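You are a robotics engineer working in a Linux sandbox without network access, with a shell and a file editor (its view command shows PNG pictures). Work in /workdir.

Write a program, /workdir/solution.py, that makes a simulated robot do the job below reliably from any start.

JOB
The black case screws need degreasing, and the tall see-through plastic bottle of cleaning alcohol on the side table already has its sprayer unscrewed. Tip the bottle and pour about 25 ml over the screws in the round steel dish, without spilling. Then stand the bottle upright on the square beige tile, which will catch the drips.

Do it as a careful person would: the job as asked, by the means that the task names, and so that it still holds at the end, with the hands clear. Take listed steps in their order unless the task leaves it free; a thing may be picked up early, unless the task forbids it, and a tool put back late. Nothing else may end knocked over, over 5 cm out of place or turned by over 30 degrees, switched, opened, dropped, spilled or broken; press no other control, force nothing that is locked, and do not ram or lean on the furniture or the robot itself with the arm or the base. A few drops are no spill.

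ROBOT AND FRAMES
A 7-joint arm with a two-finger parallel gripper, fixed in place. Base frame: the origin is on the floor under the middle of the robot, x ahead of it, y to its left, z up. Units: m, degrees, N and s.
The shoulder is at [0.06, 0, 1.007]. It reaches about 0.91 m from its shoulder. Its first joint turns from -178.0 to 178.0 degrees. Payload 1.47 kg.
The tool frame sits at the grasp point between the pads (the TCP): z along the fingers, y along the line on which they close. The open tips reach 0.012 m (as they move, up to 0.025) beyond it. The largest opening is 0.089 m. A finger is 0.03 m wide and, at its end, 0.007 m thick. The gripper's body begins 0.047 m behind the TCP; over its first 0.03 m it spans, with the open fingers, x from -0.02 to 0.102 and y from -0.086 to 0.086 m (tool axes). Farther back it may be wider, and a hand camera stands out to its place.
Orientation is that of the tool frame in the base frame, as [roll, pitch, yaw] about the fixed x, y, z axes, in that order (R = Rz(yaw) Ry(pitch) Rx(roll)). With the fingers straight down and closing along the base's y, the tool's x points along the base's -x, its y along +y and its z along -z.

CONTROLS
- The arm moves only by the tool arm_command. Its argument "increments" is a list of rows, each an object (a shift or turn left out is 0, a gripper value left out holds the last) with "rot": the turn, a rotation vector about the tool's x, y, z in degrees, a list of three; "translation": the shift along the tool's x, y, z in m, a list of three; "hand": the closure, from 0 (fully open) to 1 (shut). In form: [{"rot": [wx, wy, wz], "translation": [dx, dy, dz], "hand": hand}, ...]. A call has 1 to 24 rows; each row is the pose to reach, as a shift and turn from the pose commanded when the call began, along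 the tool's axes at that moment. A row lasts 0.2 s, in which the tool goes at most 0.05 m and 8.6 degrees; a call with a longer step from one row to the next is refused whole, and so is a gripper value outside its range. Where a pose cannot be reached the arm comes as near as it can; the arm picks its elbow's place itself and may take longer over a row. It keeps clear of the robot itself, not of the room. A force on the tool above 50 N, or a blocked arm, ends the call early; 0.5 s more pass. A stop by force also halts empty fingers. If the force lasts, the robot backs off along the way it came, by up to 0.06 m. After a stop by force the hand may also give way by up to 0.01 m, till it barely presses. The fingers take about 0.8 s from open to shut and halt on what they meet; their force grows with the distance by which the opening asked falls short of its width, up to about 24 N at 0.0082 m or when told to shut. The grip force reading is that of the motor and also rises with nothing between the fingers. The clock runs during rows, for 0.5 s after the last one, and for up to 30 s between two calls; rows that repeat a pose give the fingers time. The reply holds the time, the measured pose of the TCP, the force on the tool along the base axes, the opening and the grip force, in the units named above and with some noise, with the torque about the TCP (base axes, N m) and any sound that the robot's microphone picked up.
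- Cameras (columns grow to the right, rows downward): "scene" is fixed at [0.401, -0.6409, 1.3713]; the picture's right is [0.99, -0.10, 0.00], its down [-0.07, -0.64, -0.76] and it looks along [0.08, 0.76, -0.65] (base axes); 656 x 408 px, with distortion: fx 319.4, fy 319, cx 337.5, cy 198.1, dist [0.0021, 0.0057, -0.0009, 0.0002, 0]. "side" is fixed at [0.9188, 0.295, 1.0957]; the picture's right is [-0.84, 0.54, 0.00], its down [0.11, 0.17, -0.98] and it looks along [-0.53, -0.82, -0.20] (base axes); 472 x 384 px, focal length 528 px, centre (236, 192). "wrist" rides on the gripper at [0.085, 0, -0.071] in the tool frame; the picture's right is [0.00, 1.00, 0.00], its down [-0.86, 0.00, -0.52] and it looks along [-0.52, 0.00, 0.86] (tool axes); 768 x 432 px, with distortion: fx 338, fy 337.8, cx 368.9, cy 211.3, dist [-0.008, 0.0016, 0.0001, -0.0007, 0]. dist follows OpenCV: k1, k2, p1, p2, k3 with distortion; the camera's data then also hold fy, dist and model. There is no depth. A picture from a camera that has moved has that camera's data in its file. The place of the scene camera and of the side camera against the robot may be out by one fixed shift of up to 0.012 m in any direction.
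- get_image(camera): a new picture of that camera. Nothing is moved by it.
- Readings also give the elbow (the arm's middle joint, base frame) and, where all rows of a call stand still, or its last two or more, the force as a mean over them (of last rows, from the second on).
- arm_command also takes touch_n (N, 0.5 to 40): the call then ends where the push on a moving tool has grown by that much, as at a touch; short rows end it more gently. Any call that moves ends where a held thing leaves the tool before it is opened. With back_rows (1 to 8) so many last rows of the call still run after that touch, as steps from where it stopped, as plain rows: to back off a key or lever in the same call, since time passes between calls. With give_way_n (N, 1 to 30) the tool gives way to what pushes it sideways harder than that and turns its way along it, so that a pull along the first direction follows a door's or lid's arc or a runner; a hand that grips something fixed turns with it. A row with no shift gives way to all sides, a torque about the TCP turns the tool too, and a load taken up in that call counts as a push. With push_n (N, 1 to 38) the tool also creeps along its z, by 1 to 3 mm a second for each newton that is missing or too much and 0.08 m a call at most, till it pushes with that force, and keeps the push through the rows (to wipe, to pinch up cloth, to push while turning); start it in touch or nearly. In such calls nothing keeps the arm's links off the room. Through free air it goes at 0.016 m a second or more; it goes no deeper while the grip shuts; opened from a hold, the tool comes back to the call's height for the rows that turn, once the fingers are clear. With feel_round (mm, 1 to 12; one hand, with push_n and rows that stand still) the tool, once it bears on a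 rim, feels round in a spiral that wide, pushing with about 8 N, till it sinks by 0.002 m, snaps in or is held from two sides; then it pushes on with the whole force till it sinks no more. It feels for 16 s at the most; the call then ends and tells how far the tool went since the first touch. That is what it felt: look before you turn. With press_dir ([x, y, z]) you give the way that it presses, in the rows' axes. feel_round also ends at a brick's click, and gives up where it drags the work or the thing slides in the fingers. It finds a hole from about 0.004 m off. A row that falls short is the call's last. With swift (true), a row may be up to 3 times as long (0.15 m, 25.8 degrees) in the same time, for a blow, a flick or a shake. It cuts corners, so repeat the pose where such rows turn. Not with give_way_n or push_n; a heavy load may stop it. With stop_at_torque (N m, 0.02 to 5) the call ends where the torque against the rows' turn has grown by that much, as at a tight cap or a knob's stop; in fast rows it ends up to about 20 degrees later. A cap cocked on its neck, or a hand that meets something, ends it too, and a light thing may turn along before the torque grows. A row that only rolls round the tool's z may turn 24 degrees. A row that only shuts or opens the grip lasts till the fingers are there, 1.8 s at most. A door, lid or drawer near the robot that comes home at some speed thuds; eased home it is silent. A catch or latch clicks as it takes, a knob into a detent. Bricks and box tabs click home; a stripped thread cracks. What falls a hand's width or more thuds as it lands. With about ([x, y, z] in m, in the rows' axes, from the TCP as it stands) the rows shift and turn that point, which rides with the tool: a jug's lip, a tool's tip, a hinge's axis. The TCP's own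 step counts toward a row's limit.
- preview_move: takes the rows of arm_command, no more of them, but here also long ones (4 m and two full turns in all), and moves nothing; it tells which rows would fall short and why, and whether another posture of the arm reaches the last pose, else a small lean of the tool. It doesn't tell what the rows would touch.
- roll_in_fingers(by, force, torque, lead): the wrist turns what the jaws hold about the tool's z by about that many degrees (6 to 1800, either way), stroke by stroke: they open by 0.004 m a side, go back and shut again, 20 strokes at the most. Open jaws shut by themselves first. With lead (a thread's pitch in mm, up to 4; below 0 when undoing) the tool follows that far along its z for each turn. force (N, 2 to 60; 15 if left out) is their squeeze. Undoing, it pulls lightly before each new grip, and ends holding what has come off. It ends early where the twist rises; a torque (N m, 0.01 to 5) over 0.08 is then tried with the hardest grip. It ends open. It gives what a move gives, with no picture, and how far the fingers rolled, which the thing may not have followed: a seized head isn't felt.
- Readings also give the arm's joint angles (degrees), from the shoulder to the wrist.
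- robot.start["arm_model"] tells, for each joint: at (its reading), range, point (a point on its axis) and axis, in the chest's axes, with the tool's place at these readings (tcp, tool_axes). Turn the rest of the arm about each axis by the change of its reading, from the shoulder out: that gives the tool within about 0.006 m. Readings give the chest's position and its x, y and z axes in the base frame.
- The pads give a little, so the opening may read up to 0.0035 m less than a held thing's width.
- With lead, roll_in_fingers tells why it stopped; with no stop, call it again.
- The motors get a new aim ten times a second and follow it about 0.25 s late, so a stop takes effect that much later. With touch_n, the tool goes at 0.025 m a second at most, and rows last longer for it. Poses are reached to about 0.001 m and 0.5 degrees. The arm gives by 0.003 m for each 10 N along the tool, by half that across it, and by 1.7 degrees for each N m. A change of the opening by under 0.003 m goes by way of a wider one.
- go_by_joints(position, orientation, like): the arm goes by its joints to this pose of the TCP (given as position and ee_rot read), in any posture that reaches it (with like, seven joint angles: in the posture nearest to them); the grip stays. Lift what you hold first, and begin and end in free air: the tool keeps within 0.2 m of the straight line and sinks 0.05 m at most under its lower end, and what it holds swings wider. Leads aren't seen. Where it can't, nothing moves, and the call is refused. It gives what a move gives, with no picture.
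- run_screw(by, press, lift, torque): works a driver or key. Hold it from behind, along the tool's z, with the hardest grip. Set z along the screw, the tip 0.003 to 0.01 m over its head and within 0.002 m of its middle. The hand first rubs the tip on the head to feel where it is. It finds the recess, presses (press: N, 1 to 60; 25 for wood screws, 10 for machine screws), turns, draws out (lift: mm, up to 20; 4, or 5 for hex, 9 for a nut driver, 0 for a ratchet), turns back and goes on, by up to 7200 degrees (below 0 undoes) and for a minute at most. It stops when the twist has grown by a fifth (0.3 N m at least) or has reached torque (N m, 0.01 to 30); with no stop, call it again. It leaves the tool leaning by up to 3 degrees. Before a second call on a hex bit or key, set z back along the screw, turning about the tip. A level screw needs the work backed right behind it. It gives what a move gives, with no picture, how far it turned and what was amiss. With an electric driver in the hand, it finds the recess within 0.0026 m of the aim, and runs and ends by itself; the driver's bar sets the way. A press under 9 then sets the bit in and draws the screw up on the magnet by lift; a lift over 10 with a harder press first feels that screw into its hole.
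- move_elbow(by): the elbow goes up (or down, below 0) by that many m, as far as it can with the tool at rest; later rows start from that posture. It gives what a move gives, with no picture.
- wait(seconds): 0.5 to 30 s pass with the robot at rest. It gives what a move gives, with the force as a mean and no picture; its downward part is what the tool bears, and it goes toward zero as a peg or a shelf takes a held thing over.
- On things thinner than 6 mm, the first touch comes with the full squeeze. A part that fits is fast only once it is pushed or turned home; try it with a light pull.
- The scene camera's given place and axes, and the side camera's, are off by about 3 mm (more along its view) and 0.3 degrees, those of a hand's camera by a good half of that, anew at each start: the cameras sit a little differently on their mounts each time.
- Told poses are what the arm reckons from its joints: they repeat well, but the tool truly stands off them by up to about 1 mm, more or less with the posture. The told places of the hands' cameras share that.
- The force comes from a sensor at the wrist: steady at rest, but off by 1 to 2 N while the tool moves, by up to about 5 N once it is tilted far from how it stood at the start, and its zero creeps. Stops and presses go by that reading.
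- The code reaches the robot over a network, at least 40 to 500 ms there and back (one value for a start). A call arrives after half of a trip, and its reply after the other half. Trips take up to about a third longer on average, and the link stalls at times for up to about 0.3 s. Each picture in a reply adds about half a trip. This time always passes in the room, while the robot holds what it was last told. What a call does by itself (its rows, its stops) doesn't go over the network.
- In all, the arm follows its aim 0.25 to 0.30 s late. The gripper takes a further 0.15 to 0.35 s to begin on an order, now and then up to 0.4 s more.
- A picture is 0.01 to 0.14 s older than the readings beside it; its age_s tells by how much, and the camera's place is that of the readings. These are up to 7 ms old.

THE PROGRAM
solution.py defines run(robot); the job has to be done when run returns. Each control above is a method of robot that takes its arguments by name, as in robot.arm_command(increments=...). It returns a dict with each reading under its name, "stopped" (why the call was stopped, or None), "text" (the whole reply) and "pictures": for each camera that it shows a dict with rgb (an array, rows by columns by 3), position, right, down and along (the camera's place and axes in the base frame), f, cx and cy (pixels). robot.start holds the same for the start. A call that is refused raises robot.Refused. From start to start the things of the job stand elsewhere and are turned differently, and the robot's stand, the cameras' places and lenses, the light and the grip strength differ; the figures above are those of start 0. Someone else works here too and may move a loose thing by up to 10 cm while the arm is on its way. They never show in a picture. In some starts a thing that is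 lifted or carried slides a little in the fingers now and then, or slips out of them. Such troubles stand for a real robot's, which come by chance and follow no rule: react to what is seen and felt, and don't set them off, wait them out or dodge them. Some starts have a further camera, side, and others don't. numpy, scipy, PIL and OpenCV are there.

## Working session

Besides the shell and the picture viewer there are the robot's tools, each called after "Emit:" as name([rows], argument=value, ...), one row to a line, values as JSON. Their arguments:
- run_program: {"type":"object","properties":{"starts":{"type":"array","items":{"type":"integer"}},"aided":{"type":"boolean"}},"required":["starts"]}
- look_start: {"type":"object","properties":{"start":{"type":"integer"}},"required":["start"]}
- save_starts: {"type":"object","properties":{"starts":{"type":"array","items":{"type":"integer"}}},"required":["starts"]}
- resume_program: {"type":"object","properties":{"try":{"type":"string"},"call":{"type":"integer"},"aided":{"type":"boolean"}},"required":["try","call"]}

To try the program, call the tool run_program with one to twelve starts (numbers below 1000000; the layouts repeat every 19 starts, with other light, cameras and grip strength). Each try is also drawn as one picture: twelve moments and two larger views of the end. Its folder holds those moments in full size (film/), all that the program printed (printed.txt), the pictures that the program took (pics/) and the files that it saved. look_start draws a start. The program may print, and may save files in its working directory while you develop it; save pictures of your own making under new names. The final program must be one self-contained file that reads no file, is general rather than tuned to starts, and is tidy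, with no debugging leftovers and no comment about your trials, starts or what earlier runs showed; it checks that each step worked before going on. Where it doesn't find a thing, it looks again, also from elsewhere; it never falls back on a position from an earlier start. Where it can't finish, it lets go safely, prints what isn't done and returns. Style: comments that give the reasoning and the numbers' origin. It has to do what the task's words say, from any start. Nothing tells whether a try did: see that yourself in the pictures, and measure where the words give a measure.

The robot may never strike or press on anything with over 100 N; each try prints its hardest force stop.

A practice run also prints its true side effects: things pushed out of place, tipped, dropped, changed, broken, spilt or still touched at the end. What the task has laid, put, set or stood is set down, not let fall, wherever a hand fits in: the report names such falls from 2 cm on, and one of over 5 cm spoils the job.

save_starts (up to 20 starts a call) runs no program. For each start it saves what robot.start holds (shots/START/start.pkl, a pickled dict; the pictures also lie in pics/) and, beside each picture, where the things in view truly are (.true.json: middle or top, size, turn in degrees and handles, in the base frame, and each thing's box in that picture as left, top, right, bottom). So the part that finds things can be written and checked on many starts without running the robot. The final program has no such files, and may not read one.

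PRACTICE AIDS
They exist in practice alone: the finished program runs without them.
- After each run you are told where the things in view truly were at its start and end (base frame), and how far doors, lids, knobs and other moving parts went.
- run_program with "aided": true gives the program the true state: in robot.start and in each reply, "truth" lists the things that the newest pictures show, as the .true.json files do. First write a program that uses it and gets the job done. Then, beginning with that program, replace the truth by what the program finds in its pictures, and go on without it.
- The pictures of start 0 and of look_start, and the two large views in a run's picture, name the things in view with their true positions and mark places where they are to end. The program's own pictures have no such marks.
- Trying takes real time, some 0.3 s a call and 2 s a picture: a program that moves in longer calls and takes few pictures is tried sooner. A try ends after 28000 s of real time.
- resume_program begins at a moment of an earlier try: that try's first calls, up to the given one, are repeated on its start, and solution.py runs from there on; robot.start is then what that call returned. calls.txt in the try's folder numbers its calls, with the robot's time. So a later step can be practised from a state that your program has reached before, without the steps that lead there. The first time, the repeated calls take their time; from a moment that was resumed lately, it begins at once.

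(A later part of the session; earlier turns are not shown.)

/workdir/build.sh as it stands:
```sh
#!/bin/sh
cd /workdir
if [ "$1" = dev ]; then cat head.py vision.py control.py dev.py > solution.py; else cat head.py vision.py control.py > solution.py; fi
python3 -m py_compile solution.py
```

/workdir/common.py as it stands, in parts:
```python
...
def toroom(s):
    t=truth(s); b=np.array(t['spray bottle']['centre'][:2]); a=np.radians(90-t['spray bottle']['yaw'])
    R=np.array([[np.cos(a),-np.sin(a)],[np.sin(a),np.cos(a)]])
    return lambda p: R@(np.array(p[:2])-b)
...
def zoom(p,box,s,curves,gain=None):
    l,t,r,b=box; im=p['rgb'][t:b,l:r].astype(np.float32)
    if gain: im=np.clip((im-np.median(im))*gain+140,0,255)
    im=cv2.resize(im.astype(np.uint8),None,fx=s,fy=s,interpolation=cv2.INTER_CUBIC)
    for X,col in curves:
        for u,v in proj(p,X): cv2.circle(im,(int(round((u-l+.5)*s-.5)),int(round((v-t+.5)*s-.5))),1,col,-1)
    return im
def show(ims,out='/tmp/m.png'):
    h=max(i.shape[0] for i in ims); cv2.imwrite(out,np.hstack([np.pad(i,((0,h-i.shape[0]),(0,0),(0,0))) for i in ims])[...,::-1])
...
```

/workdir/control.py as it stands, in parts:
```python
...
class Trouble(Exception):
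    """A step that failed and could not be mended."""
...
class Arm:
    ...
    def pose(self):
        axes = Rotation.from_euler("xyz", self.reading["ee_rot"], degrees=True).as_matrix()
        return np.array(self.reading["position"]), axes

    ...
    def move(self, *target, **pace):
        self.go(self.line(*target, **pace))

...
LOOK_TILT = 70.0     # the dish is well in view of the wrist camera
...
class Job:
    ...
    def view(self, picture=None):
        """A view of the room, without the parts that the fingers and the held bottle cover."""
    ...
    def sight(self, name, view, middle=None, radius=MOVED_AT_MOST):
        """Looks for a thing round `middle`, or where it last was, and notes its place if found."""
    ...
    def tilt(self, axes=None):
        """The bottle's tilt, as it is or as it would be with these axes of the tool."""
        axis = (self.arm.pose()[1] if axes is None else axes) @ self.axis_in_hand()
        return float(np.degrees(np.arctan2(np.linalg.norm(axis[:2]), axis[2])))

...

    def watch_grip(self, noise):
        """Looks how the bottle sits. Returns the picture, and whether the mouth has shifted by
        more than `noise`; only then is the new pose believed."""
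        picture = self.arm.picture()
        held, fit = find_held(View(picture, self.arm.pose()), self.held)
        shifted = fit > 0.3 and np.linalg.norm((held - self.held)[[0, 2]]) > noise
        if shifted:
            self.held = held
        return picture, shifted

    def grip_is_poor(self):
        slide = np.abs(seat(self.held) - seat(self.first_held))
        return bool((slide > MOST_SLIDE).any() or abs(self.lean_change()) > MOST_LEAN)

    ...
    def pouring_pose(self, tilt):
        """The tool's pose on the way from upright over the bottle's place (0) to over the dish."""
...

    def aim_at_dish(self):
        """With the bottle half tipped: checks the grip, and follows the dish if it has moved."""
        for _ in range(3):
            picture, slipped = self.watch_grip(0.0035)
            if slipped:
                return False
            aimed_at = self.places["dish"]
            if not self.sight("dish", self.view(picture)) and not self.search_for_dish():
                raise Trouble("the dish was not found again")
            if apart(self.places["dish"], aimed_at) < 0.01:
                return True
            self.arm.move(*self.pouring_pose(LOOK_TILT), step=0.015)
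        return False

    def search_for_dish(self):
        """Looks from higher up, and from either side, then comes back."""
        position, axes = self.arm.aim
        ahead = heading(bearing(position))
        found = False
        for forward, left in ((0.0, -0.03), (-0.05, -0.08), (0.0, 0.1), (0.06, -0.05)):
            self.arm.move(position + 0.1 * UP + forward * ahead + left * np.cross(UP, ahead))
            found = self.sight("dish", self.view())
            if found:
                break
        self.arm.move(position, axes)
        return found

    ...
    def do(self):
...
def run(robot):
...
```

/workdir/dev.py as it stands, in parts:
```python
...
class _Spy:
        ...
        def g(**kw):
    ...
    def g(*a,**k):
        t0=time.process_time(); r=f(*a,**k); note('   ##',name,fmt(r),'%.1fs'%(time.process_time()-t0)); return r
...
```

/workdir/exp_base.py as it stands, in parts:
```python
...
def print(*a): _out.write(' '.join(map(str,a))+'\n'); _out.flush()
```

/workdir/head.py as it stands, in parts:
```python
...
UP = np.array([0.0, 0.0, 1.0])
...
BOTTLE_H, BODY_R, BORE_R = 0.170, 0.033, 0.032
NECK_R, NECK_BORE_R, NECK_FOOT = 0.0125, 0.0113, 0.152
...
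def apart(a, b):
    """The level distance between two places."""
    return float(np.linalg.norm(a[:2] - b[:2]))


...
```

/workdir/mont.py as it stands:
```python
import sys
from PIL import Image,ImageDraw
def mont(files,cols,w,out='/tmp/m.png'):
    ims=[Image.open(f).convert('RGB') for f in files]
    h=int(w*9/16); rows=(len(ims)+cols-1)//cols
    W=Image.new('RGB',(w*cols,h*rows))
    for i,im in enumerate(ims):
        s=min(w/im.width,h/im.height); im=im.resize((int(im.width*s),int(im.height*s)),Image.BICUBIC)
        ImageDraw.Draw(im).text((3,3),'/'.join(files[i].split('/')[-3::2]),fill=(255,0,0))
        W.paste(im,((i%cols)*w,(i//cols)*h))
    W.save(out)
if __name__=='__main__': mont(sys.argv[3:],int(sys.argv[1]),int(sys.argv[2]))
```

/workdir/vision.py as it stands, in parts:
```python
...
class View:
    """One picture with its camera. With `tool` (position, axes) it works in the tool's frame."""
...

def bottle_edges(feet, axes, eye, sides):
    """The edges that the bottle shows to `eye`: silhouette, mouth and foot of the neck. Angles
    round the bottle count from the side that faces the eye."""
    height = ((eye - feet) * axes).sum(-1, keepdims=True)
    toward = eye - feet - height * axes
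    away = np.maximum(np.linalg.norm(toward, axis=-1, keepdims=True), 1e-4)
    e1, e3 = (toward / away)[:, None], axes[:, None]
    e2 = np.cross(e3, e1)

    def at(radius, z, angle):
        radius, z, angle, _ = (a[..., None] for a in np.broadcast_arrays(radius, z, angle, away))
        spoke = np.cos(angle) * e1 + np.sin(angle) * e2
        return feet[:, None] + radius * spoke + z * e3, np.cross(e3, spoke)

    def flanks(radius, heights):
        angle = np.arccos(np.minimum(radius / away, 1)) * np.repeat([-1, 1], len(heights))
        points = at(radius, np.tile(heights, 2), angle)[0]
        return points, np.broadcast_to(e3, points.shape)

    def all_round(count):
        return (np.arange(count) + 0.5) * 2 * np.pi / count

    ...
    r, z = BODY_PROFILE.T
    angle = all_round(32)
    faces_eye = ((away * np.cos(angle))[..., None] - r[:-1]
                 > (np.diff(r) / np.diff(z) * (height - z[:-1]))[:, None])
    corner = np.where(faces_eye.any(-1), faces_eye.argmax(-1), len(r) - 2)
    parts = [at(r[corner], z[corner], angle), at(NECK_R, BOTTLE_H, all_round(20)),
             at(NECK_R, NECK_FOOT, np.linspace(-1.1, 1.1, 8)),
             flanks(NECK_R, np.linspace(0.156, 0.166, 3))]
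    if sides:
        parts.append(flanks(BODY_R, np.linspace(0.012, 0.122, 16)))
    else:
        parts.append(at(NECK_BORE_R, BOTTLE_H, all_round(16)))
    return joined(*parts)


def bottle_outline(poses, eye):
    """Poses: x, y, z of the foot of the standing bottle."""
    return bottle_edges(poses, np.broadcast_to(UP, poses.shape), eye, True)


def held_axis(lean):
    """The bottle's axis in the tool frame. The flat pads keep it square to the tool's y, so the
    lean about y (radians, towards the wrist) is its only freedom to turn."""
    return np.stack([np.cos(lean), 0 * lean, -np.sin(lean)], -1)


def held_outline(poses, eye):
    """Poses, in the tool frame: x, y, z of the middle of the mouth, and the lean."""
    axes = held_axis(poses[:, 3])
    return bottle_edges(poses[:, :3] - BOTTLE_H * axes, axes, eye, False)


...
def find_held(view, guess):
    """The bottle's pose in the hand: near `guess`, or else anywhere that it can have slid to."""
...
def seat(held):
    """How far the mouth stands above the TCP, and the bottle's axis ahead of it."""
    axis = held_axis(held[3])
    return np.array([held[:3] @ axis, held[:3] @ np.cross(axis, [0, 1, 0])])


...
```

Emit:
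run_program(starts=[1,6,4,7], aided=true)

```text
start 1: the program ran to its end; ended at 199 s after 91 calls; force stops 0; side effects: none; picture: runs/007_start1/film.png
truly, at the start (base frame, m): spray bottle middle [0.643, -0.46, 0.865], turned 135.0 degrees; screw dish middle [0.513, -0.341, 0.793], turned -143.0 degrees; ceramic tile middle [0.651, -0.269, 0.784], turned 135.0 degrees; back cover screw middle [0.505, -0.33, 0.79], turned -143.0 degrees; back cover screw middle [0.525, -0.332, 0.79], turned -143.0 degrees; back cover screw middle [0.502, -0.349, 0.79], turned -143.0 degrees; back cover screw middle [0.522, -0.352, 0.79], turned -143.0 degrees
truly, at the end (base frame, m): spray bottle middle [0.656, -0.269, 0.873], turned 156.0 degrees; screw dish middle [0.513, -0.341, 0.793], turned -143.0 degrees; ceramic tile middle [0.651, -0.269, 0.784], turned 135.0 degrees; black plug middle [0.48, -0.481, 0.801], turned -45.0 degrees; black mains lead middle [0.396, -0.451, 0.787]; travel adaptor middle [0.515, -0.516, 0.807], turned -45.0 degrees; appliance connector middle [0.399, -0.52, 0.785], turned 135.0 degrees; wire reel middle [0.554, -0.574, 0.806], turned 145.0 degrees; power strip switch middle [0.724, -0.559, 0.826], turned to -12.0 degrees (shut -12.0, open 12.0); television plug middle [0.679, -0.598, 0.838], turned 131.0 degrees
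truly, parts that move: power strip switch turns from -12 (shut) to 12 (open) degrees: -12 at the start, -12 to -12 on the way, -12 at the end; pliers handle turns from 0 (shut) to 14 (open) degrees: -0 at the start, -0 to -0 on the way, -0 at the end
Poured 26.3 ml of the 25 ml asked for; the bottle stands on the tile.

start 6: the program ran to its end; ended at 107 s after 65 calls; force stops 0; side effects: none; picture: runs/007_start6/film.png
truly, at the start (base frame, m): spray bottle middle [0.573, -0.46, 0.865], turned 135.0 degrees; screw dish middle [0.474, -0.402, 0.793], turned -71.0 degrees; ceramic tile middle [0.58, -0.269, 0.784], turned 135.0 degrees; back cover screw middle [0.47, -0.389, 0.79], turned -71.0 degrees; back cover screw middle [0.461, -0.407, 0.79], turned -71.0 degrees; back cover screw middle [0.488, -0.398, 0.79], turned -71.0 degrees; back cover screw middle [0.479, -0.416, 0.79], turned -71.0 degrees; black plug middle [0.409, -0.481, 0.801], turned -45.0 degrees; black mains lead middle [0.326, -0.451, 0.787]; travel adaptor middle [0.444, -0.516, 0.807], turned -45.0 degrees; appliance connector middle [0.329, -0.52, 0.785], turned 135.0 degrees; wire reel middle [0.483, -0.574, 0.806], turned 145.0 degrees; television plug middle [0.608, -0.598, 0.838], turned 131.0 degrees; power strip switch middle [0.653, -0.559, 0.826], turned to -12.0 degrees (shut -12.0, open 12.0); power strip middle [0.578, -0.624, 0.801], turned 131.0 degrees
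truly, at the end (base frame, m): spray bottle middle [0.585, -0.27, 0.873], turned 153.0 degrees; screw dish middle [0.474, -0.402, 0.793], turned -71.0 degrees; ceramic tile middle [0.58, -0.269, 0.784], turned 135.0 degrees; back cover screw middle [0.47, -0.389, 0.79], turned -71.0 degrees; black plug middle [0.409, -0.481, 0.801], turned -45.0 degrees; black mains lead middle [0.326, -0.451, 0.787]; travel adaptor middle [0.444, -0.516, 0.807], turned -45.0 degrees; appliance connector middle [0.329, -0.52, 0.785], turned 135.0 degrees; wire reel middle [0.483, -0.574, 0.806], turned 145.0 degrees; power strip switch middle [0.653, -0.559, 0.826], turned to -12.0 degrees (shut -12.0, open 12.0); television plug middle [0.608, -0.598, 0.838], turned 131.0 degrees
truly, parts that move: power strip switch turns from -12 (shut) to 12 (open) degrees: -12 at the start, -12 to -12 on the way, -12 at the end; pliers handle turns from 0 (shut) to 14 (open) degrees: -0 at the start, -0 to -0 on the way, -0 at the end
Poured 24.8 ml of the 25 ml asked for; the bottle stands on the tile.

start 4: the program ran to its end; ended at 233 s after 103 calls; force stops 0; side effects: none; picture: runs/007_start4/film.png
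truly, at the start (base frame, m): spray bottle middle [0.13, -0.88, 0.865], turned 90.0 degrees; screw dish middle [0.091, -0.691, 0.793], turned 68.0 degrees; ceramic tile middle [0.27, -0.75, 0.784], turned 90.0 degrees; black mains lead middle [-0.038, -0.699, 0.787]; back cover screw middle [0.078, -0.686, 0.79], turned 68.0 degrees; back cover screw middle [0.097, -0.678, 0.79], turned 68.0 degrees
truly, at the end (base frame, m): spray bottle middle [0.273, -0.751, 0.873], turned 105.0 degrees; screw dish middle [0.091, -0.691, 0.793], turned 68.0 degrees; ceramic tile middle [0.27, -0.75, 0.784], turned 90.0 degrees; black plug middle [-0.001, -0.78, 0.801], turned -90.0 degrees; black mains lead middle [-0.038, -0.699, 0.787]; travel adaptor middle [-0.001, -0.829, 0.807], turned -90.0 degrees; appliance connector middle [-0.085, -0.75, 0.785], turned 90.0 degrees; wire reel middle [-0.014, -0.897, 0.806], turned 100.0 degrees; power strip switch middle [0.117, -1.007, 0.826], turned to -12.0 degrees (shut -12.0, open 12.0); television plug middle [0.058, -1.003, 0.838], turned 86.0 degrees
truly, parts that move: spray head slides from 0 (shut) to 5 (open) mm: -0 at the start, -0 to -0 on the way, -0 at the end; torch button slides from 0 (shut) to 2 (open) mm: -0 at the start, -0 to -0 on the way, -0 at the end; power strip switch turns from -12 (shut) to 12 (open) degrees: -12 at the start, -12 to -12 on the way, -12 at the end; pliers handle turns from 0 (shut) to 14 (open) degrees: -0 at the start, -0 to -0 on the way, -0 at the end
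Poured 26.0 ml of the 25 ml asked for; the bottle stands on the tile.

start 7: the program ran to its end; ended at 84 s after 46 calls; force stops 0; side effects: none; picture: runs/007_start7/film.png
truly, at the start (base frame, m): spray bottle middle [0.502, -0.46, 0.865], turned 135.0 degrees; screw dish middle [0.43, -0.392, 0.793], turned 46.0 degrees; ceramic tile middle [0.509, -0.269, 0.784], turned 135.0 degrees; black mains lead middle [0.255, -0.451, 0.787]; black plug middle [0.339, -0.481, 0.801], turned -45.0 degrees; appliance connector middle [0.258, -0.52, 0.785], turned 135.0 degrees; travel adaptor middle [0.374, -0.516, 0.807], turned -45.0 degrees; wire reel middle [0.412, -0.574, 0.806], turned 145.0 degrees; back cover screw middle [0.42, -0.402, 0.79], turned 46.0 degrees; back cover screw middle [0.42, -0.382, 0.79], turned 46.0 degrees; back cover screw middle [0.44, -0.402, 0.79], turned 46.0 degrees; back cover screw middle [0.44, -0.382, 0.79], turned 46.0 degrees; television plug middle [0.538, -0.598, 0.838], turned 131.0 degrees; power strip middle [0.508, -0.624, 0.801], turned 131.0 degrees
truly, at the end (base frame, m): spray bottle middle [0.513, -0.269, 0.873], turned 149.0 degrees; screw dish middle [0.43, -0.392, 0.793], turned 46.0 degrees; ceramic tile middle [0.509, -0.269, 0.784], turned 135.0 degrees; back cover screw middle [0.42, -0.402, 0.79], turned 46.0 degrees; back cover screw middle [0.44, -0.402, 0.79], turned 46.0 degrees; black plug middle [0.339, -0.481, 0.801], turned -45.0 degrees; black mains lead middle [0.255, -0.451, 0.787]; travel adaptor middle [0.374, -0.516, 0.807], turned -45.0 degrees; appliance connector middle [0.258, -0.52, 0.785], turned 135.0 degrees; wire reel middle [0.412, -0.574,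 0.806], turned 145.0 degrees; power strip switch middle [0.583, -0.559, 0.826], turned to -12.0 degrees (shut -12.0, open 12.0); television plug middle [0.538, -0.598, 0.838], turned 131.0 degrees; thermocouple probe middle [0.751, -0.386, 0.799], turned 148.0 degrees; power strip middle [0.508, -0.624, 0.801], turned 131.0 degrees
truly, parts that move: power strip switch turns from -12 (shut) to 12 (open) degrees: -12 at the start, -12 to -12 on the way, -12 at the end; pliers handle turns from 0 (shut) to 14 (open) degrees: -0 at the start, -0 to -0 on the way, -0 at the end
Poured 27.1 ml of the 25 ml asked for; the bottle stands on the tile.
```

```bash
cd /workdir && python3 brief.py 007
```

```text
Traceback (most recent call last):
  File "/workdir/brief.py", line 9, in <module>
    if m and 'find_things' not in l: J.append([int(x) for x in m.group(1).split()])
                                               ~~~^^^
ValueError: invalid literal for int() with base 10: "('spray"
```

```bash
cd /workdir && sed -i "s/r'w \\\\S+ \\\\\[/r' w \\\\d\\\\S+ \\\\[/" brief.py && grep -n "re.search" brief.py && python3 brief.py 007
```

```text
8:            m=re.search(r' w \d\S+ \[(.*?)\]',l)
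007_start1 d.57 d.79 t.77 b.53 b.65 b.65 L138.5 b.63 h(86,2,14.6°,0.51) GRIP h(86,3,14.6°,0.50) L138.5 h(30,6,14.6°,0.62) b.66 b.64 L136.9 b.63 h(87,2,14.7°,0.50) GRIP h(87,3,15.1°,0.48) L137.6 d.53 T93.52 L116.7 h(85,2,17.7°,0.34) h(82,0,19.9°,0.60) d.59 T93.92 L111.3 t.78 h(78,-1,21.4°,0.59) b.69 L111.6 t.89 | j3 4 34 j4 156 j5 1 58 j6 -61
007_start4 d.38 t.53 d.39 t.41 d.61 d.78 t.83 b.57 b.66 b.72 L137.8 b.54 h(81,2,14.4°,0.60) GRIP h(81,4,14.6°,0.63) L137.1 d.67 h(80,3,15.5°,0.54) T93.92 h(80,5,19.1°,0.39) T91.77 L121.5 h(76,4,21.8°,0.51) h(74,2,23.6°,0.53) h(72,2,26.0°,0.72) b.7 b.69 b.57 h(81,3,15.0°,0.55) GRIP h(81,4,15.1°,0.57) h(80,4,18.0°,0.46) d.58 T94.08 h(76,4,21.3°,0.71) T92.17 L111.1 h(74,3,22.1°,0.73) t.89 b.75 L108.9 t.6 | j3 -55 45 j4 128 j5 9 144 j6 -44
007_start6 d.58 d.73 t.83 b.54 b.65 b.68 L139.1 b.68 h(90,3,16.3°,0.49) GRIP h(89,4,16.2°,0.47) L136.1 h(47,4,15.1°,0.68) b.65 b.66 L139.0 b.64 h(88,2,14.8°,0.50) GRIP h(88,2,14.9°,0.47) L138.3 d.51 T93.89 L113.5 t.8 h(82,0,18.3°,0.66) b.74 L113.6 t.87 | j3 5 33 j4 168 j5 -2 57 j6 -74
007_start7 d.68 d.8 t.88 b.63 b.69 b.65 L138.8 b.7 h(86,2,14.7°,0.57) GRIP h(85,2,14.5°,0.57) L138.5 d.56 T93.89 h(81,1,17.4°,0.64) T92.32 L111.5 t.85 h(76,-1,19.1°,0.70) b.72 L112.0 t.92 | j3 3 31 j4 175 j5 -1 57 j6 -80
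```

```bash
cd /workdir && grep -v "PIC\|##" runs/007_start4/notes.txt | sed -E 's/ F \[[^]]*\]//; s/^([0-9]+) [a-z_>]*>([a-z_]+>[a-z_]+)/\1 \2/' | cut -c1-120 | awk 'NR<14 || NR%3==0'; ls runs/007_start6/pics | grep png | tr '\n' ' '; python3 mont.py 2 768 runs/007_start6/pics/0{16,18,35,45}_wrist.png 2>&1 | tail -1
```

```text
1 find_things 24 t 5.5 [0.4764, -0.0317, 1.1263] w 0.0888 [-79 -25  57 101  21  93 157] 
2 find_things 1 t 6.5 [0.48, -0.0005, 1.1301] w 0.0888 [-78 -26  59 100  22  94 160] 
3 find_things 0 t 9.9 [0.5098, -0.0001, 1.1204] w 0.0888 [-34 -46  36 152  -6  13  37] 
5 find_things 7 t 18.3 [0.4823, -0.1541, 1.1201] w 0.0888 [-53 -45  35 152 -10  12  39] 
7 find_things 7 t 26.6 [0.4054, -0.2893, 1.1204] w 0.0888 [-72 -44  34 151 -14  13  42] 
9 find_things 0 t 29.9 [0.1314, -0.4944, 1.1002] w 0.0888 [-95 -26  13 148  -1   0   8] 
10 find_things>survey 1 t 31.6 [0.1301, -0.4957, 1.1002] w 0.0888 [-96 -26  14 148  -1   0   8] 
12 close_in>stand_off 12 t 37.3 [0.1113, -0.6957, 0.9994] w 0.0888 [-116   31   45  113   37  -31  -50] 
14 close_in>stand_off 5 t 40.1 [0.1159, -0.7534, 0.9299] w 0.0888 [-113   53   45   99   22  -40  -49] 
16 close_in>stand_off 4 t 43.0 [0.1191, -0.8037, 0.8702] w 0.0888 [-107   71   42   80    9  -41  -46] 
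18 pick_up>close_fingers 6 t 46.4 [0.1253, -0.8784, 0.8649] w 0.0888 [-89  87  30  36  20 -19 -48] 
20 pick_up>close_fingers 2 t 50.2 [0.1252, -0.8783, 0.865] w 0.0657 [-89  87  30  36  20 -19 -48] 
22 lift_securely>carry 6 t 54.2 [0.1283, -0.8764, 0.919] w 0.0657 [-90  76  27  47  26 -20 -49] 
26 pour_once>tip 12 t 65.0 [0.1827, -0.7075, 0.8765] w 0.0647 [-32  55 -54  94 137  16   1] 
30 pour>pour_once 0 t 77.4 [0.1813, -0.707, 0.8676] w 0.0647 [-32  55 -55  97 144  21   0] 
34 pour_once>tip 1 t 89.1 [0.1263, -0.8761, 0.9248] w 0.0647 [-78  74  -3  38  77  -6 -72] 
39 lift_securely>carry 1 t 94.6 [0.1272, -0.8773, 0.9219] w 0.0647 [-78  75  -2  36  78  -6 -74] 
44 pour_once>tip 1 t 109.4 [0.1258, -0.8775, 0.9287] w 0.0647 [-78  71  -5  44  59  -4 -53] 
49 pour_once>tip 24 t 124.1 [0.1259, -0.8788, 0.9299] w 0.0647 [-80  69  -4  47  44  -4 -39] 
54 put_back>put_down 10 t 132.4 [0.1264, -0.8793, 0.8738] w 0.0647 [-80  77  -5  42  42  -3 -36] stopped in row 10: the 
58 put_down>back_off 5 t 138.7 [0.1218, -0.8111, 0.9808] w 0.0888 [-85  46   8  78  48 -11 -49] 
63 close_in>stand_off 4 t 146.9 [0.1183, -0.8032, 0.8708] w 0.0888 [-106   70   39   80    9  -40  -44] 
69 lift_securely>carry 6 t 156.9 [0.1265, -0.8778, 0.9198] w 0.0647 [-89  75  23  46  26 -19 -46] 
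74 lift_securely>carry 1 t 172.0 [0.1257, -0.8776, 0.9219] w 0.0647 [-78  76  -3  33  85  -6 -80] 
80 pour_once>tip 6 t 186.4 [0.1832, -0.7083, 0.8674] w 0.0647 [-37  51 -50  96 144  22  -7] 
83 pour>pour_once 0 t 195.6 [0.1829, -0.7086, 0.8688] w 0.0647 [-37  51 -49  97 144  22  -6] 
88 pour>measure_poured 0 t 208.9 [0.1271, -0.8783, 0.9261] w 0.0647 [-86  71   9  51  18 -15 -24] 
92 stand_on_tile>look_for_tile 8 t 214.8 [0.0839, -0.7288, 0.9506] w 0.0647 [-86  31   2 104  26  -8 -25] 
97 stand_on_tile>put_down 10 t 225.1 [0.2727, -0.7484, 0.8807] w 0.0647 [-86  54  20  92  12 -35 -25] stopped in row 10:
101 put_down>back_off 4 t 231.0 [0.2549, -0.6837, 0.9799] w 0.0888 [-89  31  22 114  14 -33 -21] 
000_scene.png 000_side.png 000_wrist.png 004_wrist.png 007_wrist.png 010_wrist.png 012_wrist.png 014_wrist.png 017_wrist.png 019_wrist.png 022_wrist.png 023_wrist.png 026_wrist.png 032_wrist.png 035_wrist.png 037_wrist.png 039_wrist.png 042_wrist.png 045_wrist.png 048_wrist.png 050_wrist.png 058_wrist.png 061_wrist.png 064_wrist.png 068_wrist.png 070_wrist.png 074_wrist.png 080_wrist.png FileNotFoundError: [Errno 2] No such file or directory: 'runs/007_start6/pics/016_wrist.png'
```

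```bash
cd /workdir && python3 mont.py 2 768 runs/007_start6/pics/0{22,42,50,58}_wrist.png
```

```text
(no output)
```

View /tmp/m.png

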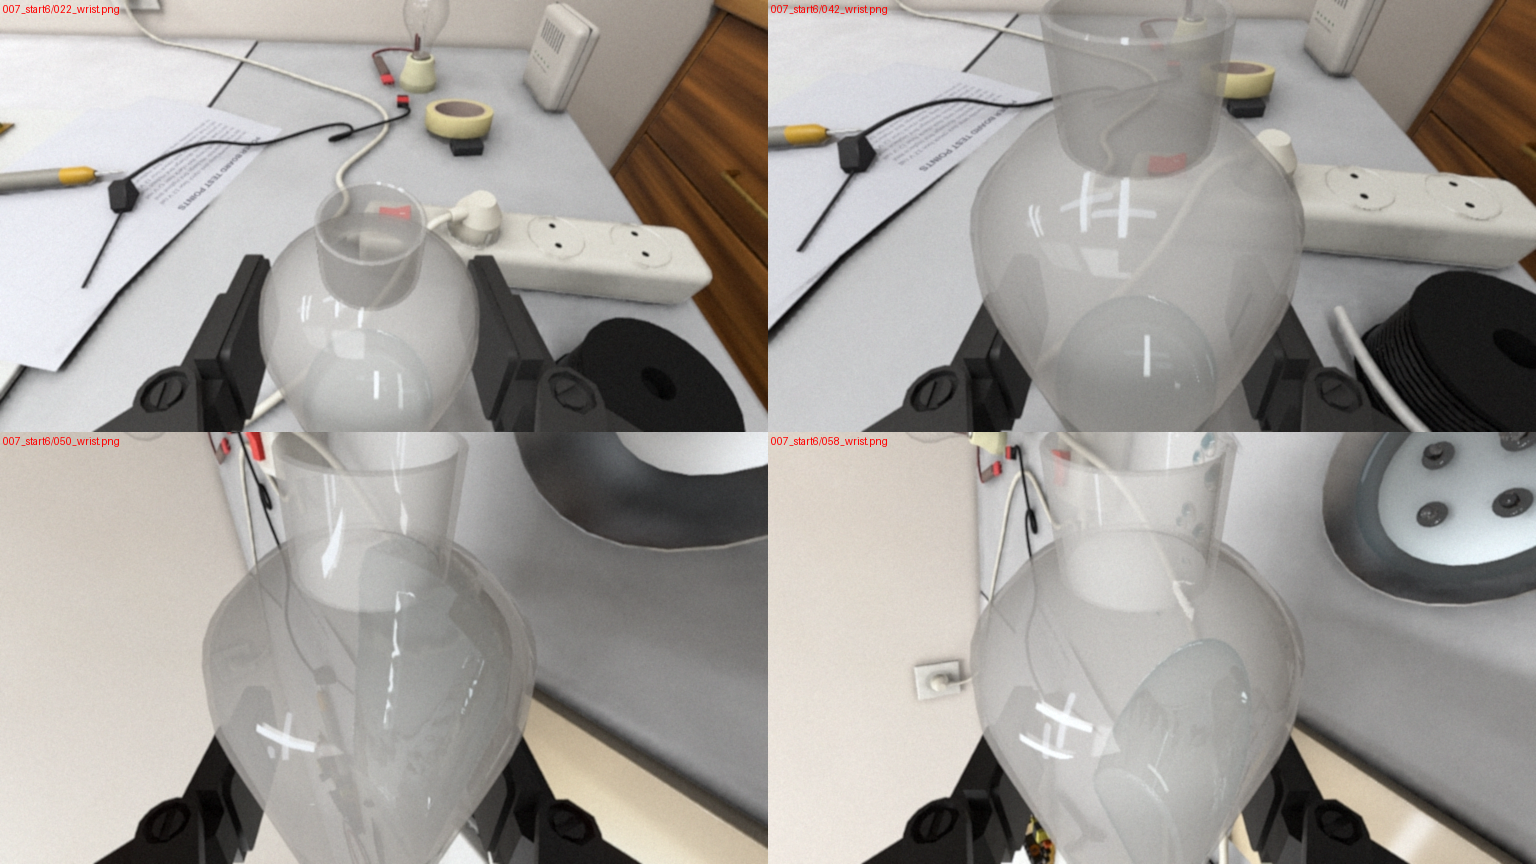

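View /workdir/runs/007_start4/film.png

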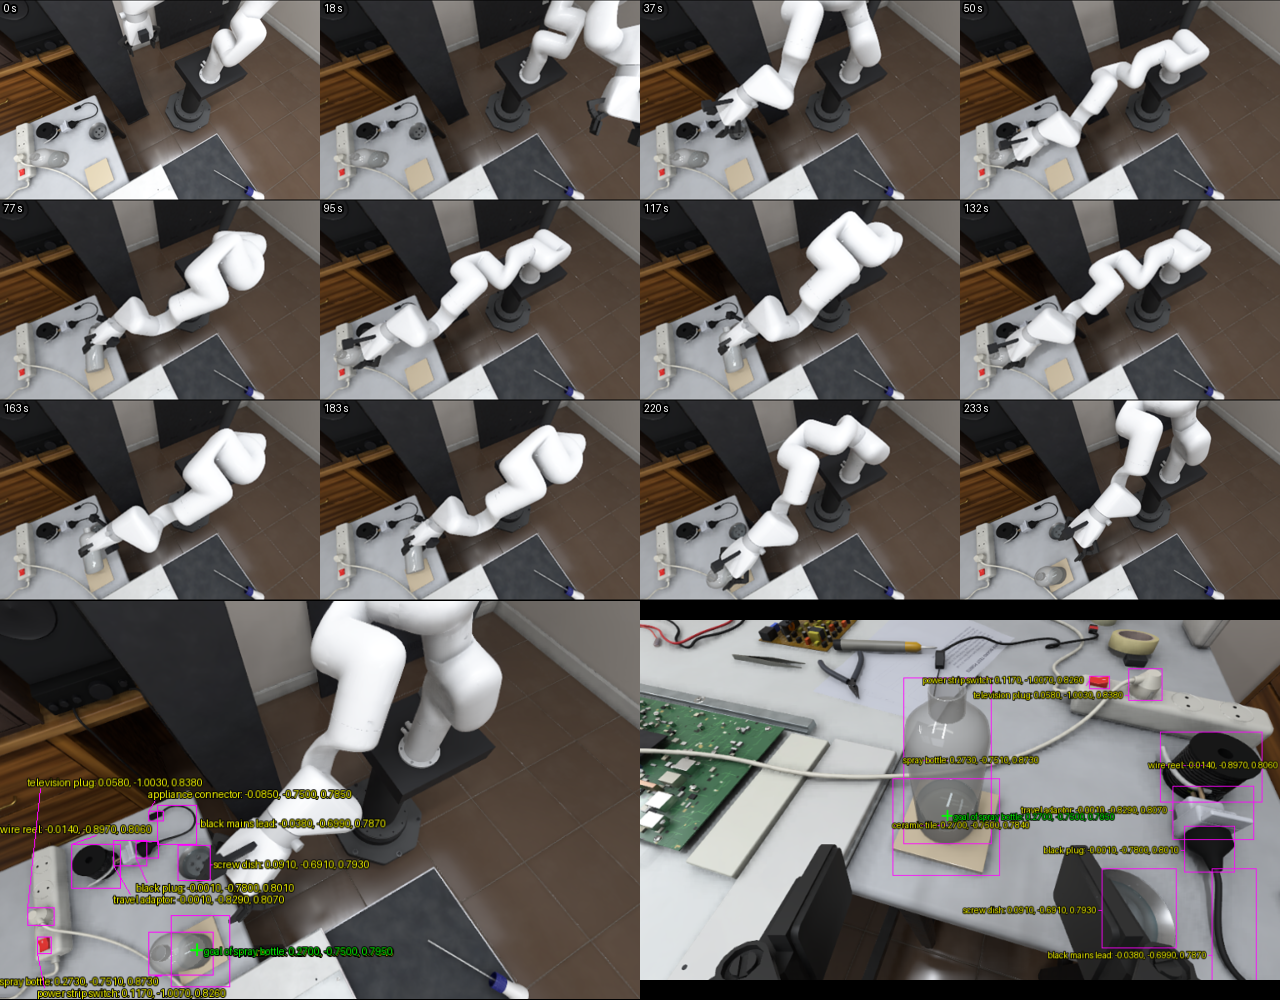

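```bash
cd /workdir && cat > lib.py <<'EOF'
import sys,time,os,json,re
from common import *
exec(open('head.py').read()+open('vision.py').read())
np.set_printoptions(precision=1,suppress=True,linewidth=200)
def pics(run):
    "yields who, picture, tool, truth, last reading"
    L=pickle.load(open(f'runs/{run}/log.pkl','rb')); last=None; K={}
    files=sorted(f for f in glob.glob(f'runs/{run}/pics/*_wrist.png') if '000_' not in f); k=0
    for who,r,n in L:
        for t in r.get('truth',[]): K[t['name']]=t
        if 'position' in r: last=r; continue
        p=json.load(open(files[k][:-3]+'json')); p['rgb']=cv2.imread(files[k])[...,::-1]; p['file']=files[k]; k+=1
        for key in('position','right','down','along','dist'): p[key]=np.array(p[key])
        yield who,p,(np.array(last['position']),Rotation.from_euler('xyz',last['ee_rot'],degrees=True).as_matrix()),dict(K),last
def nominal(pitch=15,above=0.085,ahead=0.003):
    lean=np.radians(pitch); ax=held_axis(np.array(lean)); fw=np.cross(ax,[0,1,0])
    return np.r_[above*ax+ahead*fw,lean]
def clearance(run):
    s=int(run.split('start')[1])%19; f=toroom(s); best=(9,)
    for who,r,n in pickle.load(open(f'runs/{run}/log.pkl','rb')):
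        if 'elbow' in r and n>2:
            x,y=f(r['elbow']); d=np.hypot(max(x+.29,0),max(y-.49,.26-y,0))
            best=min(best,(round(d,3),round(r['elbow'][2],2),n,who.split('>')[-1]))
    return best
EOF
python3 - <<'EOF'
from lib import *
ims=[]
for run in('007_start1','007_start4','007_start6','007_start7'):
    print(run,clearance(run))
    P=[x for x in pics(run) if x[0].endswith('close_fingers')]
    who,p,tool,K,_=P[1]; v=View(p,tool); g,s=find_held(v,nominal())
    pts=held_outline(g[None],v.origin)[0][0]@tool[1].T+tool[0]
    if run in('007_start1','007_start6'): ims.append(zoom(p,(180,0,560,432),2,[(pts,(255,0,0))],1.8))
show(ims)
EOF
```

```text
007_start1 (np.float64(0.188), 1.22, 70, 'tip')
007_start4 (np.float64(0.198), 1.07, 16, 'stand_off')
007_start6 (np.float64(0.229), 1.22, 44, 'tip')
007_start7 (np.float64(0.279), 1.24, 25, 'tip')
```

View /tmp/m.png

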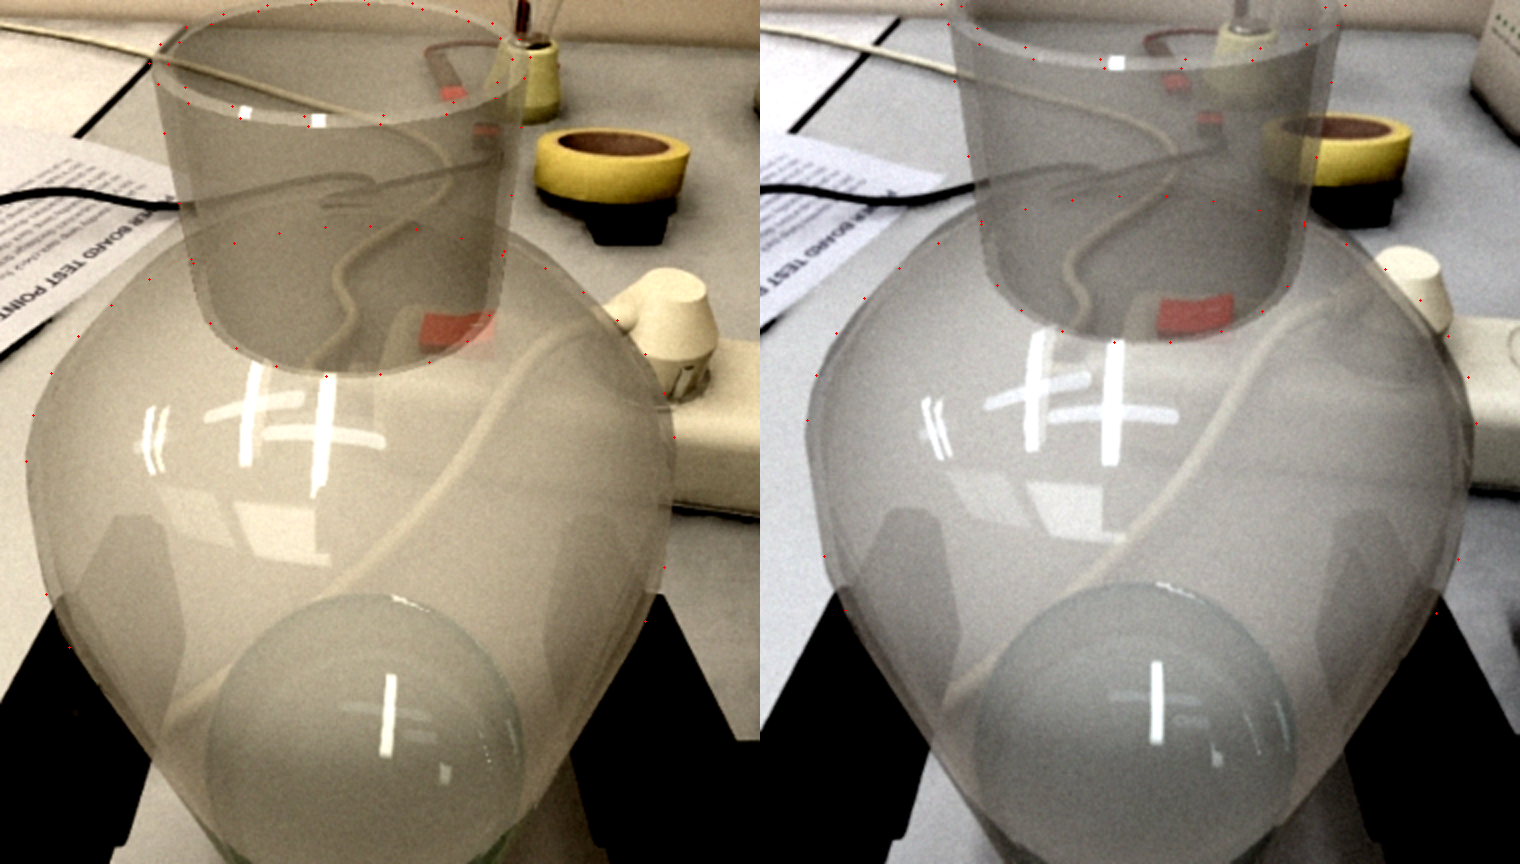

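```bash
cd /workdir && python3 - <<'EOF'
s=open('vision.py').read()
def rep(a,b):
    global s
    assert s.count(a)==1,a
    s=s.replace(a,b)
rep('''    if sides:
        parts.append(flanks(BODY_R, np.linspace(0.012, 0.122, 16)))
    else:
        parts.append(at(NECK_BORE_R, BOTTLE_H, all_round(16)))
''','''    if close_up:
        parts += [flanks(BODY_R, np.linspace(0.066, 0.126, 11)),
                  at(NECK_BORE_R, BOTTLE_H, all_round(16))]
    else:
        parts.append(flanks(BODY_R, np.linspace(0.012, 0.122, 16)))
''')
rep("def bottle_edges(feet, axes, eye, sides):","def bottle_edges(feet, axes, eye, close_up):")
rep("np.broadcast_to(UP, poses.shape), eye, True)","np.broadcast_to(UP, poses.shape), eye, False)")
rep("axes, axes, eye, False)","axes, axes, eye, True)")
open('vision.py','w').write(s)
EOF
cat > t_h2.py <<'EOF'
from lib import *
for run in sys.argv[1:]:
    out=[]; g=nominal()
    for who,p,tool,K,last in pics(run):
        if not(who.endswith('close_fingers') or who.endswith('watch_grip')): continue
        if last['gripper_width']>.08: g=nominal(); out.append('||')
        v=View(p,tool); h,s=find_held(v,g); g=h if s>.3 else g
        t=K['spray bottle']; c=tool[1].T@(np.array(t['centre'])-tool[0]); ax=held_axis(h[3]); e=(h[:3]-.085*ax-c)*1000
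        out.append(f"{'^' if t['tilt']<45 else '/'}{seat(h)[0]*1000:.1f},{np.degrees(h[3]):.1f},{s:.2f}")
    print(run,' '.join(out))
EOF
python3 t_h2.py 007_start1 007_start6 007_start7 007_start4
```

```text
007_start1 || ^85.8,14.9,0.51 ^85.7,14.9,0.59 ^29.4,14.8,0.66 ^29.3,14.7,0.66 ^29.2,14.8,0.64 || ^87.2,14.8,0.49 ^87.3,14.9,0.61 ^86.8,14.8,0.54 /87.4,14.9,0.53 /86.4,14.8,0.57 /86.0,15.0,0.56 ^86.8,14.6,0.55 ^86.9,14.7,0.53 ^87.0,14.7,0.53 /84.2,17.0,0.48 ^82.3,20.0,0.61 ^81.4,19.9,0.57 /81.6,19.9,0.45 /80.7,20.0,0.53 /81.2,19.9,0.41 ^82.1,19.9,0.56 ^82.0,19.9,0.58 ^82.4,20.1,0.55 ^77.7,21.5,0.60 ^77.7,21.4,0.67
007_start6 || ^89.0,15.3,0.47 ^88.6,15.1,0.53 ^46.6,15.2,0.63 ^46.8,15.3,0.63 ^46.1,15.0,0.64 || ^88.1,14.8,0.53 ^87.8,14.9,0.55 ^87.5,14.7,0.56 /88.1,14.5,0.54 /88.4,14.8,0.60 /87.9,14.3,0.52 ^87.8,14.7,0.58 ^88.0,15.1,0.49 ^87.9,14.9,0.55 ^82.0,18.3,0.64 ^81.7,18.4,0.63
007_start7 || ^85.6,14.8,0.64 ^85.3,14.5,0.62 ^85.7,14.7,0.60 /84.7,14.9,0.54 /84.5,14.8,0.68 /85.0,14.9,0.54 ^80.9,17.6,0.64 ^80.8,17.6,0.63 ^81.2,17.6,0.64 ^76.0,19.0,0.71 ^76.0,18.9,0.74
007_start4 || ^81.4,14.9,0.62 ^81.3,14.7,0.68 ^81.4,14.7,0.60 /81.4,15.6,0.55 /80.4,15.9,0.62 /80.8,18.6,0.55 ^79.0,18.6,0.64 ^79.6,18.5,0.70 ^79.8,18.6,0.69 /76.5,21.8,0.53 ^76.3,22.1,0.71 /74.5,23.6,0.53 ^71.9,25.9,0.72 ^71.8,25.9,0.72 ^72.2,26.2,0.68 || ^80.7,15.1,0.52 ^80.8,15.3,0.62 ^81.0,15.2,0.67 /79.5,17.4,0.43 ^78.9,18.0,0.67 /80.9,18.1,0.53 /80.1,18.0,0.64 /80.0,18.2,0.54 ^75.9,21.3,0.72 ^75.9,21.3,0.75 ^73.8,22.1,0.75 ^72.9,21.9,0.68 ^73.4,22.0,0.73
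```

```bash
cd /workdir && python3 - <<'EOF'
s=open('control.py').read()
def rep(a,b):
    global s
    assert s.count(a)==1,a
    s=s.replace(a,b)
def between(a,b,new):
    global s
    i=s.index(a); j=s.index(b,i); s=s[:i]+new+s[j:]
between("    def watch_grip(self, noise):","    def grip_is_poor",'''    def watch_grip(self):
        """Looks how the bottle sits. Returns the picture, and whether it has slipped. The fit's
        noise is not taken for a slip; it is twice as large with the liquid up along the wall."""
        picture = self.arm.picture()
        held, fit = find_held(View(picture, self.arm.pose()), self.held)
        x, _, z, lean = held - self.held
        shift = max(np.hypot(x, z), abs(lean) * BOTTLE_H / 2)
        slipped = fit > 0.3 and shift > (0.0016 if self.tilt() > 45 else 0.0008)
        if slipped:
            self.held = held
        return picture, slipped

''')
import re
s=re.sub(r"watch_grip\(0\.\d+\)","watch_grip()",s)
between("    def aim_at_dish(self):","    def search_for_dish",'''    def steady_at(self, tilt):
        """With the bottle tipped that far: makes up for any slip. Returns a picture that shows
        none, or None if the grip will not do."""
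        for _ in range(3):
            picture, slipped = self.watch_grip()
            if self.grip_is_poor():
                break
            if not slipped:
                return picture
            self.arm.move(*self.pouring_pose(tilt), step=0.01, twist=2)
        return None

    def aim_at_dish(self):
        """With the bottle half tipped: follows the dish if it has moved. Tells whether all is set."""
        for _ in range(3):
            picture, aimed_at = self.steady_at(LOOK_TILT), self.places["dish"]
            if picture is None:
                break
            if not self.sight("dish", self.view(picture)) and not self.search_for_dish():
                raise Trouble("the dish was not found again")
            self.arm.move(*self.pouring_pose(LOOK_TILT), step=0.015)
            if apart(self.places["dish"], aimed_at) < 0.01:
                return True
        return False

''')
rep("            if not self.watch_grip()[1]:\n","            if self.steady_at(tilt) is not None:\n")
open('control.py','w').write(s)
EOF
./build.sh dev
```

```text
(no output)
```

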